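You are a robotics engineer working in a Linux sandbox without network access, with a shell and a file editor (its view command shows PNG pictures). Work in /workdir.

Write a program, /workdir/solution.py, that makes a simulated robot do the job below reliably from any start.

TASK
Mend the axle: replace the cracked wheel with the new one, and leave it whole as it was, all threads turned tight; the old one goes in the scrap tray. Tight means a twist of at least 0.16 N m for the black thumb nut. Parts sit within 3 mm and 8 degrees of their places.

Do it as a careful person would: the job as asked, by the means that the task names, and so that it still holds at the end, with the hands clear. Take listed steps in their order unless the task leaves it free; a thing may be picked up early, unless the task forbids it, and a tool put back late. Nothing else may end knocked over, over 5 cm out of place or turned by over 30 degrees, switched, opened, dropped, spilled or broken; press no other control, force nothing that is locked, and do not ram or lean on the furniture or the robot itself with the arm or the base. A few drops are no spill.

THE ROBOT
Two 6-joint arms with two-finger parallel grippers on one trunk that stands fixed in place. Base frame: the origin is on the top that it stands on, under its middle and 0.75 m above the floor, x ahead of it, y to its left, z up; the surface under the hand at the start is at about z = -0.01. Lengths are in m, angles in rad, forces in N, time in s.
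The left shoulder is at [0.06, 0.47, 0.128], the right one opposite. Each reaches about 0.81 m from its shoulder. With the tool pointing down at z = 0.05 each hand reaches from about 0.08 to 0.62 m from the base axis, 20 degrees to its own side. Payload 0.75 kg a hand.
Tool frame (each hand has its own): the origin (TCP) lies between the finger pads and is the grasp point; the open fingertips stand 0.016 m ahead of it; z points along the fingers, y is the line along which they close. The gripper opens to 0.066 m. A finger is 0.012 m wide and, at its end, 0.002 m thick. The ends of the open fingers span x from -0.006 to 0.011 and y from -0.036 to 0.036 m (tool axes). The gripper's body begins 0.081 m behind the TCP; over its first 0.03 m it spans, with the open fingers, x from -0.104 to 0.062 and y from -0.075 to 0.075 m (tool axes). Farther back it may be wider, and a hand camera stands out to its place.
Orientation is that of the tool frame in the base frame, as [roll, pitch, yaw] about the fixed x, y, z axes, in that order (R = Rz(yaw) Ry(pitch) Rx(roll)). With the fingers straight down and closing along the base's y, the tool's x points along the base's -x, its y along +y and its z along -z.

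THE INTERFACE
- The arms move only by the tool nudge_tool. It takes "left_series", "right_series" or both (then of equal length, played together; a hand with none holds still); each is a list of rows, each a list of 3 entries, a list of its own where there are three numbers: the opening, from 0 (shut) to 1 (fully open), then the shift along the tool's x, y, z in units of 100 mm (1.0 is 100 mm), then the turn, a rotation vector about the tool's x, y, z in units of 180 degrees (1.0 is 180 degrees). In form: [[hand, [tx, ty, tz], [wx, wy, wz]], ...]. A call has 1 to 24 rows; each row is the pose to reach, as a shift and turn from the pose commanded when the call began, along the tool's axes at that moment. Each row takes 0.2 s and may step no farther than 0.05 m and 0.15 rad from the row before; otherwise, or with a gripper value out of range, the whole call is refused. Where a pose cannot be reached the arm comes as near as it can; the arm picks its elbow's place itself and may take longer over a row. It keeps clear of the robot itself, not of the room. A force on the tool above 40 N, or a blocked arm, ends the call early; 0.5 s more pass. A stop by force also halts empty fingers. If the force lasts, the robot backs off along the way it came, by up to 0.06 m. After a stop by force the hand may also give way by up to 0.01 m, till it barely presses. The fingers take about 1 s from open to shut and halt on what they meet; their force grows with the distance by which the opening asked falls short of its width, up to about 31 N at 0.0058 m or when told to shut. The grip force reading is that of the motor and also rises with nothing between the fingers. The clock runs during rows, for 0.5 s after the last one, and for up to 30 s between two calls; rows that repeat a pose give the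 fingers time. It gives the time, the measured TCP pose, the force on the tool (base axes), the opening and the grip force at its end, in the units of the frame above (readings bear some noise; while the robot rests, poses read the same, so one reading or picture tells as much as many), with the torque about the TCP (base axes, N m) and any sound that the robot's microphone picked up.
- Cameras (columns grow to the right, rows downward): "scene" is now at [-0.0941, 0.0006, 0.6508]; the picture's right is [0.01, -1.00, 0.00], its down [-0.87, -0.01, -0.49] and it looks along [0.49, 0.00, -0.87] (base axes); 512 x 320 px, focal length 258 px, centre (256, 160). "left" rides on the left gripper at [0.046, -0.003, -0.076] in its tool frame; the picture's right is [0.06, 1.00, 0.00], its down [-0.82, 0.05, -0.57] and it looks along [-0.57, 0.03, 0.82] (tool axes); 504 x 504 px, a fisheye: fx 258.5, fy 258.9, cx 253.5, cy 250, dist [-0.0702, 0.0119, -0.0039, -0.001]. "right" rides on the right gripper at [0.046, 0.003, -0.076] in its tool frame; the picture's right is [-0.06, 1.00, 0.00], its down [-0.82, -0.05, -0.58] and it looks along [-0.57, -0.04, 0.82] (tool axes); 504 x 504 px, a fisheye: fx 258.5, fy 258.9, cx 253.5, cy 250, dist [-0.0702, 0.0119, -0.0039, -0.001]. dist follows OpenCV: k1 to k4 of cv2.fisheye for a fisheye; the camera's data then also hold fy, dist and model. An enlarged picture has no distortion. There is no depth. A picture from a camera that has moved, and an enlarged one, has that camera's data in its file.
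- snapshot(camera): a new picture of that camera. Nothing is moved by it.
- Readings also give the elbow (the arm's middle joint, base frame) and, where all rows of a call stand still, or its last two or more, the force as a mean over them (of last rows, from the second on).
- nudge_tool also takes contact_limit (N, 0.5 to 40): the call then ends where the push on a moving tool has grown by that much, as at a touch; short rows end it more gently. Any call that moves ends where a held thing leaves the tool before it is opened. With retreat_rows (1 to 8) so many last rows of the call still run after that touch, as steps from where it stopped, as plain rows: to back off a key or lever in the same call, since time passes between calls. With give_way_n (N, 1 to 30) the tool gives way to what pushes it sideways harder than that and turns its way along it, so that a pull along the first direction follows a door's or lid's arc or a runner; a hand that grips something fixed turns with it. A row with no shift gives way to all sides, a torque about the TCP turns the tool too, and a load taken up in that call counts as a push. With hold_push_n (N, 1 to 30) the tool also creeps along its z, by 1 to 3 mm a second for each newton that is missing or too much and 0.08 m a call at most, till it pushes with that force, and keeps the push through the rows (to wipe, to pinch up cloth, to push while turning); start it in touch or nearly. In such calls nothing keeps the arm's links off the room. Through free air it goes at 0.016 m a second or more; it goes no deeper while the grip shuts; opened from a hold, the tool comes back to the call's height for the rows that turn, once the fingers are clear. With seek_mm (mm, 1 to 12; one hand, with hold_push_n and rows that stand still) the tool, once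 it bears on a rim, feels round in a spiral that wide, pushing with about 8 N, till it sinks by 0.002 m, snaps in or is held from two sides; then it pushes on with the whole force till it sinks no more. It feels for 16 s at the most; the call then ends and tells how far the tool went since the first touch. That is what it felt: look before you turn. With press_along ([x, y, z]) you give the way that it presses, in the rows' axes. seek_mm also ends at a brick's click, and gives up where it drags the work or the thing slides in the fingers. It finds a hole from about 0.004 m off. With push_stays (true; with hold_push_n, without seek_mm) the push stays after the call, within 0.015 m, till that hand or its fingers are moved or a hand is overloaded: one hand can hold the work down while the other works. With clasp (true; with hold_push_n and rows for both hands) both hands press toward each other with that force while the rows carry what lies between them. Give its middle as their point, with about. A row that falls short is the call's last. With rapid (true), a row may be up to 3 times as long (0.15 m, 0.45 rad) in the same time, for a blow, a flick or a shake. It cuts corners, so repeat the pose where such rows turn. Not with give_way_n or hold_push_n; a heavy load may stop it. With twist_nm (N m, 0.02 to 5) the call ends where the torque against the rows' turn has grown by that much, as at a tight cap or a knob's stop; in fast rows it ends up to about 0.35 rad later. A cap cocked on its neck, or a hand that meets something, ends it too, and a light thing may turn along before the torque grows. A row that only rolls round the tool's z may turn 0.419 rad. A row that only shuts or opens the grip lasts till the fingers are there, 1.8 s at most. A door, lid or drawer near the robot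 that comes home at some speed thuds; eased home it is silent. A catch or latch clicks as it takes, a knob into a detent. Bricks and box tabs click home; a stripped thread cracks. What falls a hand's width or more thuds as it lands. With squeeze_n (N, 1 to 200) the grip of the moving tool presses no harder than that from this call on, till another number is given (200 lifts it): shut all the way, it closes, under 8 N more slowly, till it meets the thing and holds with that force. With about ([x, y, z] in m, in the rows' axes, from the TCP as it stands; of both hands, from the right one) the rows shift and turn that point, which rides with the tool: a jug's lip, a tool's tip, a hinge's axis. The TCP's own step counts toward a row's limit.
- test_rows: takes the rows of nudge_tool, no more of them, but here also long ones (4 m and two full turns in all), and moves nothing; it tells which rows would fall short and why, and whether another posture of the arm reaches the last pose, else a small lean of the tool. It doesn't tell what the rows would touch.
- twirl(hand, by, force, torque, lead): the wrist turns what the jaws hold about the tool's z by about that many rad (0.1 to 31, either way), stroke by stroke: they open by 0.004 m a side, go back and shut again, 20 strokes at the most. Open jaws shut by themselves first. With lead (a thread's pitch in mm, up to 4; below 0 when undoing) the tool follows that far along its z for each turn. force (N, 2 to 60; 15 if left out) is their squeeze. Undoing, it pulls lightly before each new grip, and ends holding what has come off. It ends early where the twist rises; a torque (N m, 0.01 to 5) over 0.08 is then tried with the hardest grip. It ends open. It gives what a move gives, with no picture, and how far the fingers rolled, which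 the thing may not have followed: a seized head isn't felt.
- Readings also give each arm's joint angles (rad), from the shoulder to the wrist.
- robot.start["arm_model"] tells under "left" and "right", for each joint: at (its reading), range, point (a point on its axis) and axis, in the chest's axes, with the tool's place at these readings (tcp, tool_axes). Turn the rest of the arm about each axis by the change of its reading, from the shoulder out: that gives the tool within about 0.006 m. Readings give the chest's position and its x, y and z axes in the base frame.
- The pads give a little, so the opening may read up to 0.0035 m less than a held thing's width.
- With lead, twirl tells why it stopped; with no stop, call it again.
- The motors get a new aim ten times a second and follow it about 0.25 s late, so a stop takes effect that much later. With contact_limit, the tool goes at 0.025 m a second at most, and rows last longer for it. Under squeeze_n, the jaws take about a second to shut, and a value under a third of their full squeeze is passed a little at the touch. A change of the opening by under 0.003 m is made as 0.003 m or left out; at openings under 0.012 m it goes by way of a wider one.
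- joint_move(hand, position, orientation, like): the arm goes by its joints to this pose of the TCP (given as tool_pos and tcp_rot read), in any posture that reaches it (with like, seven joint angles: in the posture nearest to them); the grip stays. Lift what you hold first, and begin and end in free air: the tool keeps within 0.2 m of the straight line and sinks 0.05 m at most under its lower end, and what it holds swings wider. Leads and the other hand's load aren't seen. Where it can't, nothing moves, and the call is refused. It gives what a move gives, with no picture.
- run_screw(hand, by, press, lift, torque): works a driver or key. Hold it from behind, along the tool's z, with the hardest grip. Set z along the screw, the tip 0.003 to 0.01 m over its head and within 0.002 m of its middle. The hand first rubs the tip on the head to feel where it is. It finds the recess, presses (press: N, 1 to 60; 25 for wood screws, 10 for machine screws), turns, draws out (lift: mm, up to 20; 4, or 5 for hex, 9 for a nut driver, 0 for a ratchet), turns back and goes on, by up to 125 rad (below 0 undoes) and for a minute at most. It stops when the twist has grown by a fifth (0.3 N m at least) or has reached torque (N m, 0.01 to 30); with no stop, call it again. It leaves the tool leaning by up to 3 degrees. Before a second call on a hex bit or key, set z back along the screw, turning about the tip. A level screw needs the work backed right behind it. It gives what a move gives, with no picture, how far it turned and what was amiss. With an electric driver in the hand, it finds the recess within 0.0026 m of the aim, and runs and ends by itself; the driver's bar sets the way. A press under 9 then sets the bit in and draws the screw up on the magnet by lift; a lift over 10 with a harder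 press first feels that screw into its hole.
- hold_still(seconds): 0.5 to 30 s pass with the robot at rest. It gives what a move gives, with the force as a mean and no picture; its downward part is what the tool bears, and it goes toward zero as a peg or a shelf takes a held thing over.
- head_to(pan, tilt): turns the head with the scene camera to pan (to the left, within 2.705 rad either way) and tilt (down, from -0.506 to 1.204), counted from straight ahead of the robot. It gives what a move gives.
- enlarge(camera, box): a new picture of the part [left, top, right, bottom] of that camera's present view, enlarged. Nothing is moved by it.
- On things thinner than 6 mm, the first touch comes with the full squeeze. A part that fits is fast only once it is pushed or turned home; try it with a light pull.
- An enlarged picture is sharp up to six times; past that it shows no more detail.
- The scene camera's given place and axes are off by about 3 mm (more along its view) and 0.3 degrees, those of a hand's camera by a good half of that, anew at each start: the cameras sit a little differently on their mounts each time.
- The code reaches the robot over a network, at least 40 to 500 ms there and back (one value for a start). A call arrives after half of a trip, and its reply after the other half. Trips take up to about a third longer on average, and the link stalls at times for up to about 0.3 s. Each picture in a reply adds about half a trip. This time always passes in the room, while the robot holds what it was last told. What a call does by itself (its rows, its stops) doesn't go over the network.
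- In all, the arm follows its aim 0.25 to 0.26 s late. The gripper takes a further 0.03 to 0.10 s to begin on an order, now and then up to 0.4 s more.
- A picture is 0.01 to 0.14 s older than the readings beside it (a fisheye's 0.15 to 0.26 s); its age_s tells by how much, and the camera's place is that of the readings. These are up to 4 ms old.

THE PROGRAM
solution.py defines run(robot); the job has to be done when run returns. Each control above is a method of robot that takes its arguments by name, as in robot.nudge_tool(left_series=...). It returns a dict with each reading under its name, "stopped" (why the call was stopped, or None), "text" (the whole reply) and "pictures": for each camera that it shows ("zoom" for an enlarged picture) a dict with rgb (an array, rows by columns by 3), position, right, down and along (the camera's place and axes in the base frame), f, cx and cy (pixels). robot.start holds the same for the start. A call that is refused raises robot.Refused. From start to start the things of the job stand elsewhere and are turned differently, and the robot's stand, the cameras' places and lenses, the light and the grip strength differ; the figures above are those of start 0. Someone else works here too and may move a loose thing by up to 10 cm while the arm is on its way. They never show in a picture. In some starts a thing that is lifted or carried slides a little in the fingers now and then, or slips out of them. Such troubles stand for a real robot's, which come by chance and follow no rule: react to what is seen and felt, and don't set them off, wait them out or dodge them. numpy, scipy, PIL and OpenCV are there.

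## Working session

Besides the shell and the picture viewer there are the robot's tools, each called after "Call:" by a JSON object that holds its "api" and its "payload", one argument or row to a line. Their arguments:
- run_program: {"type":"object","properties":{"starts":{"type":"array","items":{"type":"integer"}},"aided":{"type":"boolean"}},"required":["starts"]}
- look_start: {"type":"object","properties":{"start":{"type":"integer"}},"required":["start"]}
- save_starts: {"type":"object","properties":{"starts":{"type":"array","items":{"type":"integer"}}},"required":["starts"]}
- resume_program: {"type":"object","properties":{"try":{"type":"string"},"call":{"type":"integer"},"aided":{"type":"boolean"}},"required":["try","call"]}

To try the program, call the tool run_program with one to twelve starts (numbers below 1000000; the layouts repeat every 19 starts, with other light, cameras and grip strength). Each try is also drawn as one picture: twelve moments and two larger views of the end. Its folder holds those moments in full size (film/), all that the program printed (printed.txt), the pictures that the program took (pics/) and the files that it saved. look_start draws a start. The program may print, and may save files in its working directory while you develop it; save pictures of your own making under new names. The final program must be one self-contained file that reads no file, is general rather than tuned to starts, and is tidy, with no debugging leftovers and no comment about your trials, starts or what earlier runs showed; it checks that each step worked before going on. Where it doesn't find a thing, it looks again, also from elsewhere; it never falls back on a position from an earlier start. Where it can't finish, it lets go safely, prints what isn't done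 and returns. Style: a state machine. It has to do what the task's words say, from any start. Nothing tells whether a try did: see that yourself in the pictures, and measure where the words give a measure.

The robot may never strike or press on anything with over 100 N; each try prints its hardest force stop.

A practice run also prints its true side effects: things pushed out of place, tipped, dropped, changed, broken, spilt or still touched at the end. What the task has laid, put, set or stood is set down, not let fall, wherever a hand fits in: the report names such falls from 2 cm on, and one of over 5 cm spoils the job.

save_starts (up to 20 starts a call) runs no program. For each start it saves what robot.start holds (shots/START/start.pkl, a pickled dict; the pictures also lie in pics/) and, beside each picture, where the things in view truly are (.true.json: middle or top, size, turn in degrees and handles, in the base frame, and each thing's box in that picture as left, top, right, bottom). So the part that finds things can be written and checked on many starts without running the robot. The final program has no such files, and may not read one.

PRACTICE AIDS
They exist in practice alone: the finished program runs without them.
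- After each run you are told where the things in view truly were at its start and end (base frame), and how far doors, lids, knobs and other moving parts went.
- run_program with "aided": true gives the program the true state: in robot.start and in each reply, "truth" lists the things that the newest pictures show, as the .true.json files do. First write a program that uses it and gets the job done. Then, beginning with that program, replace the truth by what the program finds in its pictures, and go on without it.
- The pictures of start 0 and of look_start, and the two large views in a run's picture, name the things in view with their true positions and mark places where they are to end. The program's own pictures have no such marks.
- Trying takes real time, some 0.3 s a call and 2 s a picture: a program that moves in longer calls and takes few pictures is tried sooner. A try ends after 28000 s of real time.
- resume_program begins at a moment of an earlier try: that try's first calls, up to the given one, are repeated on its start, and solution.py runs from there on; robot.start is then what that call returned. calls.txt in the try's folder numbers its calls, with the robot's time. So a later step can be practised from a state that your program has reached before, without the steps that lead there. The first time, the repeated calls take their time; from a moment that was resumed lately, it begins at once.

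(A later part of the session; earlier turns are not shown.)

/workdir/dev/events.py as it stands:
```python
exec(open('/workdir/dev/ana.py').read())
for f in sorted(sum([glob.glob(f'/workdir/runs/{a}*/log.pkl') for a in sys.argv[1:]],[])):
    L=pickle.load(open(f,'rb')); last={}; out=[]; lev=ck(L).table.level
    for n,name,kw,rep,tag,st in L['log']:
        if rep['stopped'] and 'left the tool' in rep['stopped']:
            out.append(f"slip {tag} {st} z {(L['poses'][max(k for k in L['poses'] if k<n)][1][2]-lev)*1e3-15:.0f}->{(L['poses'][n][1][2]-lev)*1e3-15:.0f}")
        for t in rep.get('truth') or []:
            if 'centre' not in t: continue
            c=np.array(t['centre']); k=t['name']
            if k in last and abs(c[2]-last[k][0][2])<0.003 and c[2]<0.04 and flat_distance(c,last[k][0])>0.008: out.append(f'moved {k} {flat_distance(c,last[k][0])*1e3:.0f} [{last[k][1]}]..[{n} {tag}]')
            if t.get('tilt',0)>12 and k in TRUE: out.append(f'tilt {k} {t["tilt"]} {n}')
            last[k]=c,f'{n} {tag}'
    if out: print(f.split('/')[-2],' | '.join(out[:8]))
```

```bash
cd /workdir && wc -l src/*.py && python dev/margins.py 035 2>&1 | tail -40 && python dev/events.py 035 2>&1 | tail -60
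```

```text
   59 src/a_head.py
   81 src/b_shapes.py
  318 src/c_vision.py
  354 src/d_arm.py
  131 src/e_table.py
  559 src/f_job.py
 1502 total
force SCRAP                      n=10 med 11.00 top 16@035/130 15@035/138 13@035/135 13@035/132
force SCREW_DOWN                 n=10 med 12.00 top 13@035/133 13@035/132 12@035/17 12@035/137
force SEARCH                     n=10 med 7.00 top 9@035/135 9@035/130 8@035/17 8@035/132
force SET_ASIDE                  n=10 med 13.00 top 17@035/138 15@035/132 15@035/131 14@035/137
force SURVEY                     n=10 med 6.00 top 9@035/130 7@035/137 7@035/131 6@035/138
force TIGHTEN                    n=10 med 5.00 top 7@035/135 6@035/138 6@035/131 5@035/137
force UNSCREW                    n=10 med 11.00 top 20@035/135 16@035/17 14@035/130 12@035/136
force WITHDRAW                   n=10 med 5.00 top 7@035/132 6@035/17 6@035/136 5@035/135
heard pop GRIP_ON_AXLE axle cap  n=10 med 1.00 top 1@035/17 1@035/138 1@035/137 1@035/136
heard snap PRESS_HOME axle cap   n=10 med 1.00 top 1@035/17 1@035/138 1@035/137 1@035/136
held tilt axle cap               n=42 med 0.50 top 3.9@035/131 3.4@035/17 3.3@035/135 3.2@035/137
held tilt cracked wheel          n=20 med 0.80 top 1.7@035/17 1.5@035/133 1.1@035/137 1@035/138
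held tilt dust shield            n=42 med 0.70 top 2.6@035/133 2.2@035/133 1.7@035/132 1.3@035/138
held tilt new wheel              n=20 med 0.40 top 1.4@035/134 1.2@035/130 0.9@035/17 0.9@035/138
held tilt spacer                 n=40 med 0.50 top 3@035/133 1.2@035/130 1.1@035/132 1@035/130
held tilt thumb nut              n=40 med 0.70 top 2.8@035/136 1.9@035/133 1.8@035/130 1.6@035/136
lowers axle cap                  n=10 med 3.00 top 8@035/135 4@035/138 3@035/17 3@035/137
lowers dust shield               n=11 med 2.00 top 4@035/17 4@035/138 3@035/134 2@035/137
lowers new wheel                 n=10 med 2.00 top 3@035/138 2@035/17 2@035/137 2@035/136
lowers spacer                    n=10 med 3.00 top 4@035/138 4@035/130 3@035/136 3@035/133
lowers thumb nut                 n=10 med 2.00 top 3@035/17 3@035/138 3@035/134 2@035/137
no snap heard                    n=10 med 0.00 top 0@035/17 0@035/138 0@035/137 0@035/136
release axle cap                 n=10 med 4.10 top 4.9@035/130 4.7@035/135 4.6@035/133 4.5@035/131
release dust shield              n=11 med 2.80 top 3.3@035/135 3.1@035/131 3.1@035/130 3.1@035/130
release new wheel                n=10 med 2.00 top 2.8@035/130 2.7@035/135 2.3@035/138 2.2@035/136
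release spacer                   n=10 med 3.30 top 4.6@035/130 3.9@035/135 3.6@035/17 3.5@035/138
release thumb nut                n=10 med 1.70 top 2.3@035/135 2.3@035/130 2@035/136 2@035/133
strokes SCREW_DOWN               n=10 med 7.00 top 8@035/131 7@035/17 7@035/138 7@035/137
strokes TIGHTEN                  n=10 med 1.00 top 1@035/17 1@035/138 1@035/137 1@035/136
strokes UNSCREW                  n=10 med 8.00 top 8@035/17 8@035/138 8@035/137 8@035/136
true tilt LIFT_OFF axle cap [4, 3, 3, 2, 2, 2, 2, 2, 1, 0]
true tilt LIFT_OFF cracked wheel [1, 1, 1, 1, 1, 1, 1, 1, 1, 1]
true tilt LIFT_OFF dust shield [1, 1, 1, 1, 1, 1, 0, 0, 0, 0]
true tilt LIFT_OFF spacer [1, 1, 1, 1, 1, 1, 1, 0, 0, 0]
true tilt LIFT_OFF thumb nut [1, 1, 1, 1, 1, 1, 0, 0, 0, 0]
true tilt PUT_ON axle cap [3, 2, 2, 2, 2, 2, 1, 1, 1, 1]
true tilt PUT_ON dust shield [3, 3, 2, 2, 2, 2, 2, 2, 1, 1]
true tilt PUT_ON new wheel [3, 2, 2, 2, 2, 2, 2, 2, 2, 2]
true tilt PUT_ON spacer [4, 3, 2, 2, 2, 2, 2, 1, 1, 1]
true tilt PUT_ON thumb nut [2, 2, 2, 2, 2, 1, 1, 1, 1, 1]
035_start130 moved blue axle cap 69 [689 SEARCH axle cap]..[690 PICK_UP axle cap]
035_start132 moved red dust shield 88 [397 PICK_UP dust shield]..[398 PICK_UP dust shield]
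035_start135 moved steel spacer 79 [231 INSPECT dust shield]..[458 SEARCH spacer]
```

```bash
cd /workdir && cat src/a_head.py src/f_job.py
```

```text
"""Mend the axle: take off cap, thumb nut, spacer and dust shield, swap the wheel, and put them back.

Every part is round, so each is located by fitting its circles to the edges in a hand camera's
picture. Each arm first calibrates its joint and camera errors against the assembled axle.
A state machine then works through the steps; each state checks its result before the next begins.
"""
from contextlib import suppress
from dataclasses import dataclass
from enum import Enum, auto

import cv2
import numpy as np
from scipy.optimize import least_squares
from scipy.spatial.transform import Rotation

MM = 1e-3
UP = np.array([0.0, 0.0, 1.0])
FLAT = np.array([1.0, 1.0, 0.0])
FINGERS_DOWN = np.diag([-1.0, 1.0, -1.0])
FULL_OPENING = 0.066


def unit(v):
    return v / np.maximum(np.linalg.norm(v, axis=-1, keepdims=True), 1e-12)


def rotation(vector):
    return cv2.Rodrigues(np.asarray(vector, float))[0]


def rotation_vector(matrix):
    return Rotation.from_matrix(matrix).as_rotvec()


def turn_between(a, b):
    cross = np.cross(a, b)
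    return rotation(unit(cross) * np.arctan2(np.linalg.norm(cross), a @ b))


def flat_distance(a, b):
    return np.linalg.norm((np.asarray(a) - b)[..., :2], axis=-1)


def circle(radius, count=36):
    angles = np.linspace(0, 2 * np.pi, count, endpoint=False)
    return radius * np.c_[np.cos(angles), np.sin(angles), np.zeros(count)]


def square_outline(half, turn, count=60):
    """Points along the sides of a square, and the angles of their normals."""
    side = half * np.c_[np.ones(count), np.linspace(-0.9, 0.9, count), np.zeros(count)]
    angles = turn + np.arange(4) * np.pi / 2
    return np.vstack([side @ rotation(UP * angle).T for angle in angles]), np.repeat(angles, count)


class Trouble(Exception):
    """A step did not work out."""




# ---------------------------------------------------------------------------------------------
# The job


class State(Enum):
    FIND_AXLE = auto()
    CALIBRATE = auto()
    SURVEY = auto()
    INSPECT = auto()
    GRIP_ON_AXLE = auto()
    UNSCREW = auto()
    LIFT_OFF = auto()
    SET_ASIDE = auto()
    SCRAP = auto()
    SEARCH = auto()
    PICK_UP = auto()
    PUT_ON = auto()
    SCREW_DOWN = auto()
    TIGHTEN = auto()
    PRESS_HOME = auto()
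    NEXT_STEP = auto()
    RECOVER = auto()
    GIVE_UP = auto()
    WITHDRAW = auto()
    DONE = auto()


OFF, ON = 'take off', 'put on'
STEPS = ((OFF, CAP), (OFF, NUT), (OFF, SPACER), (OFF, SHIELD), (OFF, OLD_WHEEL),
         (ON, NEW_WHEEL), (ON, SHIELD), (ON, SPACER), (ON, NUT), (ON, CAP))
STATES_PER_STEP = 36        # a step that has taken more is given up
ROUGH_TABLE_LEVEL = -0.01
TRAVEL_HEIGHT = 0.17        # over the table, for whatever hangs lowest from a hand
HOVER = 0.05                # over the pose in which a thing is gripped or let go
# Poses to see the axle from: distance short of it, height over its shoulder, lean, yaw.
CALIBRATION_POSES = ((0.06, 0.16, 0.2, 0), (0.06, 0.135, 0, 1.5), (0.06, 0.135, 0, -1.5), (0.12, 0.13, 0, 0),
                     (0.12, 0.09, 0.35, 0), (0.04, 0.135, 0, 0), (0, 0.135, 0.3, 0))
INSPECTION_POSES = ((0.06, 0.125, 0, 0), (0.09, 0.125, 0.2, 0), (0.03, 0.13, 0, 0.7), (0.03, 0.13, 0, -0.7))
TOO_AWKWARD = 0.75
STROKE = 5.4                # rad that the wrist turns the nut with one grip
STROKE_LEAD = THREAD_PITCH * STROKE / (2 * np.pi)
TIGHT, AIMED_TWIST = 0.21, 0.25     # N m on the nut: the least to accept, and what to aim for


class Job:
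    """The state machine: each state is the method of its name, and returns the state that follows."""

    def __init__(self, robot):
        self.robot = robot
        self.arms = [Arm(robot, 'left'), Arm(robot, 'right')]
        self.arm = None             # the arm at work; the other one waits at its lookout
        self.steps, self.effort = list(STEPS), 0
        self.records, self.axle, self.table, self.head_shift = [], None, None, None
        self.sighted = None         # where the step's part was last seen, on the axle or in a hand
        self.held, self.lean = None, 0.0    # the held part in the tool's frame, and the lean it was taken with
        self.fast = False           # whether the step's part has been turned tight or pressed home
        self.idle_twists = []       # what the wrist's friction has read as, rolling with open fingers

    def run(self):
        state = State.FIND_AXLE
        while state is not State.DONE:
            state = self.advance(state)

    def advance(self, state):
        self.effort += 1
        try:
            state = getattr(self, state.name.lower())()
        except (Trouble, self.robot.Refused) as trouble:
            print(f'{state.name}: {trouble}')
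            state = State.RECOVER
        return State.GIVE_UP if self.effort > STATES_PER_STEP and state is not State.DONE else state

    @property
    def part(self):
        return self.steps[0][1]

    @property
    def taking_off(self):
        return self.steps[0][0] == OFF

    # Getting about

    def use(self, arm):
        if arm is not self.arm and self.arm is not None:
            self.go_to_lookout()
        self.arm = arm
        return arm

    def aloft(self, position, axes):
        """A point at travel height over a position, shifted as far as the arm's reach and the head's post demand."""
        arm, hanging = self.arm, TIPS[2] + (self.part.grip_height if self.held else 0.0)
        level = ROUGH_TABLE_LEVEL if self.axle is None else self.axle[2] - SHOULDER_HEIGHT
        position = position + max(0.0, level + TRAVEL_HEIGHT + hanging - position[2]) * UP
        position = position + max(0.0, 0.31 - arm.reach(position)) * arm.outward(position)
        while arm.reach(position) > 0.5 and arm.strain(position, axes) > 0.35:
            position = position - 0.01 * arm.outward(position)
        return position + max(0.0, POST_BERTH - flat_distance(position, 0)) * unit(position * FLAT)

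    def travel(self, position, axes):
        """Go up, across and down to a pose."""
        arm = self.arm
        up, over = self.aloft(*arm.pose), self.aloft(position, axes)
        if np.linalg.norm(up - arm.pose[0]) > 8 * MM:
            arm.move(up)
        nearest = min(np.linspace(up, over, 12), key=lambda point: flat_distance(point, 0))
        if flat_distance(nearest, 0) < POST_BERTH - 0.015:
            arm.move(self.aloft(nearest, axes), axes)
        if np.linalg.norm(over - position) > 8 * MM:
            arm.move(over, axes)
        arm.move(position, axes)

    def go_to_lookout(self):
        """Take the arm high up to its own side, clear of the other one."""
        shoulder = self.arm.chain.shoulder
        y = (0.0 if self.axle is None else self.axle[1]) + 0.28 * self.arm.sign
        lookout = np.array([shoulder[0] + np.sqrt(max(0.31 ** 2 - (y - shoulder[1]) ** 2, 0.02)), y, 0.34])
        self.travel(lookout, self.arm.facing(lookout))

    def look_round(self):
        position = self.arm.pose[0]
        for yaw in (0.7, -0.7, 0.0):
            self.arm.move(position, self.arm.facing(position, yaw=yaw))
            yield self.arm.look()

    def face_axle(self, short, height, lean, yaw):
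        arm = self.arm
        short = max(short, arm.reach(self.axle) - 0.5 - 0.25 * lean)
        self.travel(self.axle - short * arm.outward(self.axle) + height * UP, arm.facing(self.axle, lean, yaw))

    def best_axes(self, arm, place, lean):
        """How awkward it is at best for an arm to hold the step's part at a place, and the tool's axes for that."""
        part = self.part
        if flat_distance(place, self.axle) < 10 * MM and place[2] > self.axle[2] - 10 * MM:
            axes = arm.facing(place, lean)
            return arm.strain(self.axle + (AXLE_LENGTH + part.grip_height + 0.018) * UP - axes @ TIPS, axes), axes
        options = []
        for yaw in sorted(np.linspace(-2.5, 2.5, 15), key=abs):
            axes = arm.facing(place, lean, yaw)
            position = place + part.grip_height * UP - axes @ TIPS
            clearance = self.table.clearance(part, position + hand_outline(part.opening) @ axes.T)
            awkward = arm.strain(position + HOVER * UP, axes) + 30 * max(0.0, 0.015 - clearance)
            options.append((awkward + 0.01 * abs(yaw), axes))
            if awkward == 0:
                break
        return min(options, key=lambda option: option[0])

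    def best_spot(self, arm, lean):
        """Where an arm does best to lay the step's part aside: the cost, the place and the tool's axes."""
        for cost, spot in self.table.free_spots(self.part, arm)[:150]:
            awkward, axes = self.best_axes(arm, spot, lean)
            if awkward < 0.05:
                return cost, spot, axes
        return np.inf, None, None

    def plan_grip(self, place):
        """Choose the arm and the lean for taking the step's part from a place to its goal.

        Returns the tool's axes, or None if no hand fits in there.
        """
        goal, options = self.table.tray if self.part is OLD_WHEEL else self.axle, []
        for arm in self.arms:
            cost = max(arm.reach(place), arm.reach(goal))
            if self.carry_on() is State.SET_ASIDE and self.part not in self.table.places:
                cost += self.best_spot(arm, 0.0)[0]
            for lean in (0.0, 0.2, 0.3, 0.4, 0.5):
                awkward, axes = self.best_axes(arm, place, lean)
                awkward += self.best_axes(arm, goal, lean)[0]
                if awkward < TOO_AWKWARD:
                    options.append((cost + awkward + 0.4 * lean, arm, lean, axes))
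        if not options:
            return None
        _, arm, self.lean, axes = min(options, key=lambda option: option[0])
        self.use(arm)
        return axes

    def carrying_pose(self, place, axes):
        """The tool's pose, near the given axes, in which the held part stands upright at a place."""
        axes = turn_between(axes @ self.held.axis, UP) @ axes
        return place - axes @ self.held.base, axes

    # Seeing

    def look_from_head(self):
        """A picture from the head camera, shifted so that it agrees with the hands on where the axle stands."""
        picture = self.robot.snapshot(camera='scene')['pictures']['scene']
        view = View(picture, np.array(picture['position']), camera_axes(picture))
        if self.head_shift is None:
            found = fit_near(view, STACK_SHAPE, self.axle, UP, 25 * MM, reaches=(3, 2, 2), tilt_sd=1e-4,
                             shift_sd=[0.02, 0.02, 0.01 * MM])
            self.head_shift = (self.axle - found.base) * (found.quality > CLEARLY_SEEN)
        view.position = view.position + self.head_shift
        return view

    def look_over_table(self):
        """Pictures from both lookouts and from the head."""
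        working, views = self.arm, []
        try:
            for self.arm in sorted(self.arms, key=lambda arm: arm is not working):
                self.go_to_lookout()
                if not (self.held and self.arm is working):
                    views += self.look_round()
        finally:
            self.arm = working
        return views + [self.look_from_head()]

    def record_axle(self, arm, view):
        """Add what a picture shows of the assembled axle to the calibration; tells whether it shows it."""
        found = find_stack(view, ROUGH_TABLE_LEVEL if self.axle is None else self.axle[2] - SHOULDER_HEIGHT)
        if found.quality < 0.5 and self.axle is not None:
            found = fit_near(view, STACK_SHAPE, self.axle, UP, 15 * MM)
        if found.quality < 0.5:
            return False
        middle = found.base + NUT.seat * found.axis
        self.records.append((arm, arm.angles, view.axes @ (middle - view.position), view.axes @ found.axis))
        self.axle = fit_arm_errors(self.records) - NUT.seat * UP
        return True

    def sight_axle(self, view):
        """Where the axle stands for the arm as it is now, going by the parts under the step's one."""
        found = fit_shape(view, axle_below(self.part.seat), self.axle, UP, (12, 8, 5, 3, 2, 2),
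                          [0.01, 0.01, 0.3 * MM if self.part.seat else 0.01 * MM], 1e-4)
        trusted = found.quality > CLEARLY_SEEN and np.linalg.norm(found.base - self.axle) < 4 * MM
        return found.base if trusted else self.axle

    def sight_on_axle(self):
        """The step's part on the axle: its place, and how far it is over its seat; None if it is not there."""
        part = self.part
        for pose in INSPECTION_POSES:
            self.face_axle(*pose)
            view = self.arm.look_at(self.axle + max(part.seat, 0.04) * UP, max(0.05, 1.1 * part.radius))
            axle = self.sight_axle(view)
            shape, play = part.shape + Shape(solids=((0, 4, 0, 45),) * (part is not CAP)), 0.3 * MM if part.seat else 0.01
            fits = [fit_shape(view, shape, axle + height * UP, UP, (8, 6, 4, 3, 2, 2), [play, play, 0.01], 0.01)
                    for height in np.arange(part.seat, AXLE_LENGTH + 2 * MM, 2 * MM)]
            found = max(fits, key=lambda fit: fit.quality * (flat_distance(fit.base, axle) < 4 * MM))
            if found.quality > CLEARLY_SEEN and (part.seat or has_colour(view, part, found.base)):
                ray = found.base - view.position
                centred = found.base + ray * ((axle - found.base)[:2] @ ray[:2]) / (ray[:2] @ ray[:2]) * bool(part.seat)
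                return centred, centred[2] - axle[2] - part.seat
        return None

    def sight_held(self):
        """Measure anew how the part sits in the fingers, where it may have slid."""
        position, axes = self.arm.pose
        base, axis = position + axes @ self.held.base, axes @ self.held.axis
        view, found = self.arm.look_at(base, self.part.radius + 0.022), Sighting(base, axis, CLEARLY_SEEN)
        for slid in np.array([0, 3, -3, 6, 9, -6]) * MM:
            fit = fit_near(view, self.part.shape, base - slid * UP, axis, 6 * MM, reaches=(12, 10, 8, 6, 4, 3, 2, 2),
                           shift_sd=[0.02, 0.02, 5 * MM], tilt_sd=0.05)
            found = max(found, fit, key=lambda sighting: sighting.quality)
            if found.quality > 0.7:
                break
        self.held = Sighting(axes.T @ (found.base - position), axes.T @ found.axis, found.quality)

    def places_to_try(self):
        """Where the step's part may lie: where it last was, then wherever a look from above suggests."""
        part, last = self.part, self.table.places.get(self.part)
        if last is not None:
            yield last
        near = next(place for place in (last, self.sighted, self.axle) if place is not None)
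        places = self.table.likely_places(self.look_over_table(), part)
        yield from sorted(places, key=lambda place: flat_distance(place, near) > 0.13)[:6]

    # Handling

    def grip_part(self, place, axes):
        """Come down round the step's part and shut the fingers on it."""
        arm, part = self.arm, self.part
        position = place + (part.grip_height + 5 * MM * self.lean) * UP - axes @ TIPS
        arm.set_opening(part.opening)
        arm.settle(position + 22 * MM * UP, axes, 2.5 * MM, 4 * MM)
        arm.settle(position + 5 * MM * UP, axes, 1 * MM)
        left = arm.lower(position)
        if left > 6.5 * MM:
            raise Trouble(f'the fingers met something before they were round the {part.name}')
        if left > 0.5 * MM:
            arm.relax()
        arm.grip(part.grip_width)
        position, axes = arm.pose
        self.held = Sighting(axes.T @ (place - position) * [1, 0, 1], axes.T @ UP, 1.0)

    def let_go(self):
        self.arm.relax()
        self.held = None
        self.arm.set_opening(max(self.part.opening, self.arm.opening))

    def set_down(self, place, axes):
        """Carry the held part to a place, feel down until it stands there, and let go."""
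        arm = self.arm
        self.travel(*self.carrying_pose(place + HOVER * UP, axes))
        self.sight_held()
        position, axes = self.carrying_pose(place, axes)
        position = position + max(0.0, (place - position - axes @ TIPS)[2]) * UP
        arm.settle(position + HOVER * UP, axes, 3 * MM, 6 * MM)
        if arm.lower(position + 12 * MM * UP, 5 * MM) > 3 * MM or arm.lower(position - 8 * MM * UP) > 17 * MM:
            raise Trouble(f'something is in the way of the {self.part.name}')
        position, axes = arm.pose
        base, tips = position + axes @ self.held.base, position + axes @ TIPS
        self.table.places[self.part] = np.r_[base[:2], min(base[2], tips[2])]
        self.let_go()
        arm.move(position + HOVER * UP, speed=0.05)

    def thread_on(self, axle, axes):
        """Try round the axle's tip until the held part slides over it."""
        arm, step = self.arm, 1.5 * MM if self.part.seat else 2.5 * MM
        for offset in np.vstack([np.zeros(3), circle(step, 6), circle(2 * step, 8)]):
            position, upright = self.carrying_pose(axle + offset + AXLE_LENGTH * UP, axes)
            arm.settle(position + 5 * MM * UP, upright)
            if arm.work_down(position - 8 * MM * UP, 2 * MM):
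                return
            arm.relax()
            arm.move(arm.pose[0] + 9 * MM * UP, speed=0.03)
            self.sight_held()
        raise Trouble(f'the {self.part.name} does not go over the axle')

    def approach_nut(self):
        axes = self.arm.facing(self.axle)
        self.travel(self.aloft(self.sighted, axes), axes)
        self.arm.set_opening(NUT.opening)
        self.arm.settle(self.sighted + (TIPS[2] + NUT.grip_height + 3 * MM) * UP, axes, 2 * MM)

    def grip_nut(self, rolled):
        """Take a new grip on the nut with the wrist rolled to an angle."""
        arm = self.arm
        self.let_go()
        arm.roll(rolled - arm.rolled)
        self.idle_twists.append(abs(arm.moment[2]))
        axes = turn_between(arm.pose[1][:, 2], -UP) @ arm.pose[1]
        arm.settle(self.sighted + (TIPS[2] + NUT.grip_height) * UP, axes, 1.2 * MM)
        arm.grip(NUT.grip_width)

    @property
    def twist(self):
        """The twist on the gripped nut: what the wrist reads beyond its own friction."""
        return self.arm.moment[2] - np.median(self.idle_twists[-7:])

    # States

    def find_axle(self):
        for arm in self.arms:
            self.record_axle(arm, arm.look())
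        for self.arm in self.arms:
            self.go_to_lookout()
        for arm in self.arms:
            if self.axle is None:
                self.use(arm)
                any(self.record_axle(arm, view) for view in self.look_round())
        if self.axle is None:
            raise Trouble('the axle is not to be seen')
        return State.CALIBRATE

    def calibrate(self):
        for arm in self.arms:
            self.use(arm)
            for pose in CALIBRATION_POSES:
                self.face_axle(*pose)
                if not self.record_axle(arm, arm.look_at(self.axle + 0.04 * UP, 0.075)):
                    self.record_axle(arm, arm.look())
            if sum(record[0] is arm for record in self.records) < 5:
                raise Trouble(f'the {arm.side} camera has not seen the axle often enough')
        self.table = Table(self.axle)
        return State.SURVEY

    def survey(self):
        self.table.chart(self.look_over_table())
        return self.carry_on() if self.held else State.INSPECT

    def carry_on(self):
        """The state that takes the held part to its goal."""
        return State.SCRAP if self.part is OLD_WHEEL else State.SET_ASIDE if self.taking_off else State.PUT_ON

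    def inspect(self):
        part = self.part
        nearest = min(self.arms, key=lambda arm: arm.reach(self.axle))
        self.use(nearest if part.seat else self.arm).set_opening(FULL_OPENING)
        found = self.sight_on_axle()
        if found is None:
            return State.SEARCH
        self.sighted, proud = found
        if not self.taking_off:
            if part is NUT and not self.fast and part.seat + proud < THREAD_START + 3 * MM:
                return State.SCREW_DOWN
            if part is CAP and not self.fast and proud < 5 * MM:
                return State.PRESS_HOME
            if proud < 2 * MM:
                return State.NEXT_STEP
        self.fast = False
        return State.UNSCREW if part is NUT else State.GRIP_ON_AXLE

    def grip_on_axle(self):
        axes = self.plan_grip(self.sighted)
        if axes is None:
            raise Trouble(f'neither arm can take the {self.part.name}')
        self.travel(self.aloft(self.sighted - axes @ TIPS, axes), axes)
        self.grip_part(self.sighted, axes)
        if self.part is CAP and not self.arm.pull(14, 20, 26, 32, 38):
            self.let_go()
            raise Trouble(f'the {self.part.name} does not come off')
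        return State.LIFT_OFF

    def unscrew(self):
        arm = self.arm
        self.approach_nut()
        for _ in range(14):
            self.grip_nut(STROKE / 2)
            arm.roll(-0.8, step=0.1)
            arm.roll(0.8 - STROKE, -STROKE_LEAD)
            self.sighted = self.sighted + STROKE_LEAD * UP
            position, axes = arm.pose
            if self.sighted[2] > self.axle[2] + THREAD_START - 2.5 * MM and arm.pull(16):
                self.held, self.lean = Sighting(axes.T @ (self.sighted - position) * UP, -UP, 1.0), 0.0
                return State.LIFT_OFF
        raise Trouble('the nut does not come off its thread')

    def lift_off(self):
        arm = self.arm
        position, axes = arm.pose
        for _ in range(12):
            position = position + 12 * MM * UP
            arm.move(position, axes, speed=0.03)
            if (arm.pose[0] + axes @ self.held.base)[2] > self.axle[2] + AXLE_LENGTH + 8 * MM:
                self.sight_held()
                return self.carry_on()
            if arm.force[2] < -30:
                break
        self.let_go()
        raise Trouble(f'the {self.part.name} sticks on the axle')

    def set_aside(self):
        _, spot, axes = self.best_spot(self.arm, self.lean)
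        if spot is None:
            raise Trouble(f'there is no free place for the {self.part.name}')
        self.set_down(spot, axes)
        return State.SEARCH

    def scrap(self):
        self.set_down(self.table.tray, self.best_axes(self.arm, self.table.tray, self.lean)[1])
        return State.SEARCH

    def search(self):
        part = self.part
        for place in self.places_to_try():
            axes = self.plan_grip(place)
            if axes is None:
                continue
            hover = place + (part.grip_height + HOVER) * UP - axes @ TIPS
            if np.linalg.norm(hover - self.arm.pose[0]) > 0.02 or not self.taking_off:
                self.travel(hover, axes)
            self.arm.set_opening(FULL_OPENING)
            found = sight_lying(self.arm.look_at(place, part.radius + 0.03), part, place)
            if found is not None:
                self.table.places[part] = found
                scrapped = self.table.over_tray(found, 5 * MM - part.radius)
                return State.NEXT_STEP if self.taking_off and (part is not OLD_WHEEL or scrapped) else State.PICK_UP
        raise Trouble(f'the {part.name} is not to be found')

    def pick_up(self):
        place = self.table.places[self.part]
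        self.grip_part(place, self.arm.pose[1])
        self.arm.move(self.arm.pose[0] + HOVER * UP, speed=0.05)
        self.sight_held()
        del self.table.places[self.part]
        return self.carry_on()

    def put_on(self):
        arm, part = self.arm, self.part
        axes = arm.facing(self.axle, self.lean)
        self.travel(*self.carrying_pose(self.axle + (AXLE_LENGTH + 18 * MM) * UP, axes))
        self.sight_held()
        arm.settle(*self.carrying_pose(self.axle + (AXLE_LENGTH + 8 * MM) * UP, axes), 1.5 * MM)
        axle = self.sight_axle(arm.look_at(self.axle + 0.04 * UP, 0.06))
        self.thread_on(axle, axes)
        rest = self.carrying_pose(axle + (THREAD_START if part is NUT else part.seat) * UP, axes)[0]
        if not arm.work_down(rest - 2 * MM * UP, 8 * MM, guided=True) and (arm.pose[0] - rest)[2] > 18 * MM:
            return State.LIFT_OFF
        self.let_go()
        arm.move(arm.pose[0] + 25 * MM * UP, speed=0.05)
        return State.INSPECT

    def screw_down(self):
        self.approach_nut()
        for _ in range(14):
            self.grip_nut(-STROKE / 2)
            self.arm.relax(8)
            for _ in range(3):
                if self.arm.roll(STROKE / 3, STROKE_LEAD / 3, 0.1, twist_nm=0.12) or self.twist > 0.13:
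                    return State.TIGHTEN
                self.sighted[2] = max(self.sighted[2] - STROKE_LEAD / 3, self.axle[2] + NUT.seat)
        raise Trouble('the nut does not run down its thread')

    def tighten(self):
        """Turn on in small steps until several readings agree that the nut is tight, for single ones jitter."""
        self.grip_nut(0.0)
        twists = [0.0] * 5
        while len(twists) < 30 and sorted(twists)[-5] < AIMED_TWIST and min(twists[-2:]) < 1.4 * AIMED_TWIST:
            self.arm.roll(0.03)
            twists.append(self.twist)
        self.fast = sorted(twists)[-2] > TIGHT
        self.let_go()
        return State.INSPECT

    def press_home(self):
        arm, axes = self.arm, self.arm.facing(self.axle)
        top = self.sighted + 15 * MM * UP - axes @ TIPS
        arm.set_opening(0)
        arm.settle(top + 6 * MM * UP, axes)
        arm.lower(top - 4 * MM * UP)
        for _ in range(12):
            if 'snap' in arm.heard or arm.force[2] > 33 or arm.pose[0][2] < top[2] - 5 * MM:
                break
            arm.press(3.5)
        self.fast = 'snap' in arm.heard or arm.force[2] > 33
        arm.relax()
        arm.move(top + 15 * MM * UP, speed=0.05)
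        return State.INSPECT

    def next_step(self):
        del self.steps[0]
        self.effort, self.fast = 0, False
        for arm in self.arms:
            arm.heard = ''
        if not self.steps:
            return State.WITHDRAW
        return State.INSPECT if self.taking_off else State.SEARCH

    def recover(self):
        """Stop pushing and get clear, then find out how things stand."""
        arm = self.arm
        if self.table is None:
            return State.FIND_AXLE
        if self.held:
            self.sighted = arm.pose[0]
        if self.held and arm.least_width:
            arm.relax()
        else:
            self.let_go()
        position = arm.pose[0]
        arm.move(position + min(HOVER, (self.aloft(*arm.pose) - position)[2]) * UP, speed=0.05)
        return State.SURVEY if self.held or self.table.tray is None else State.INSPECT

    def give_up(self):
        if self.held:
            with suppress(Trouble, self.robot.Refused):
                self.set_aside()
        print('Not done:', ', '.join(f'{way} the {part.name}' for way, part in self.steps))
        return self.withdraw()

    def withdraw(self):
        with suppress(Trouble, self.robot.Refused):
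            self.arm.relax()
            self.arm.set_opening(FULL_OPENING)
            self.go_to_lookout()
        return State.DONE


def run(robot):
    Job(robot).run()
```

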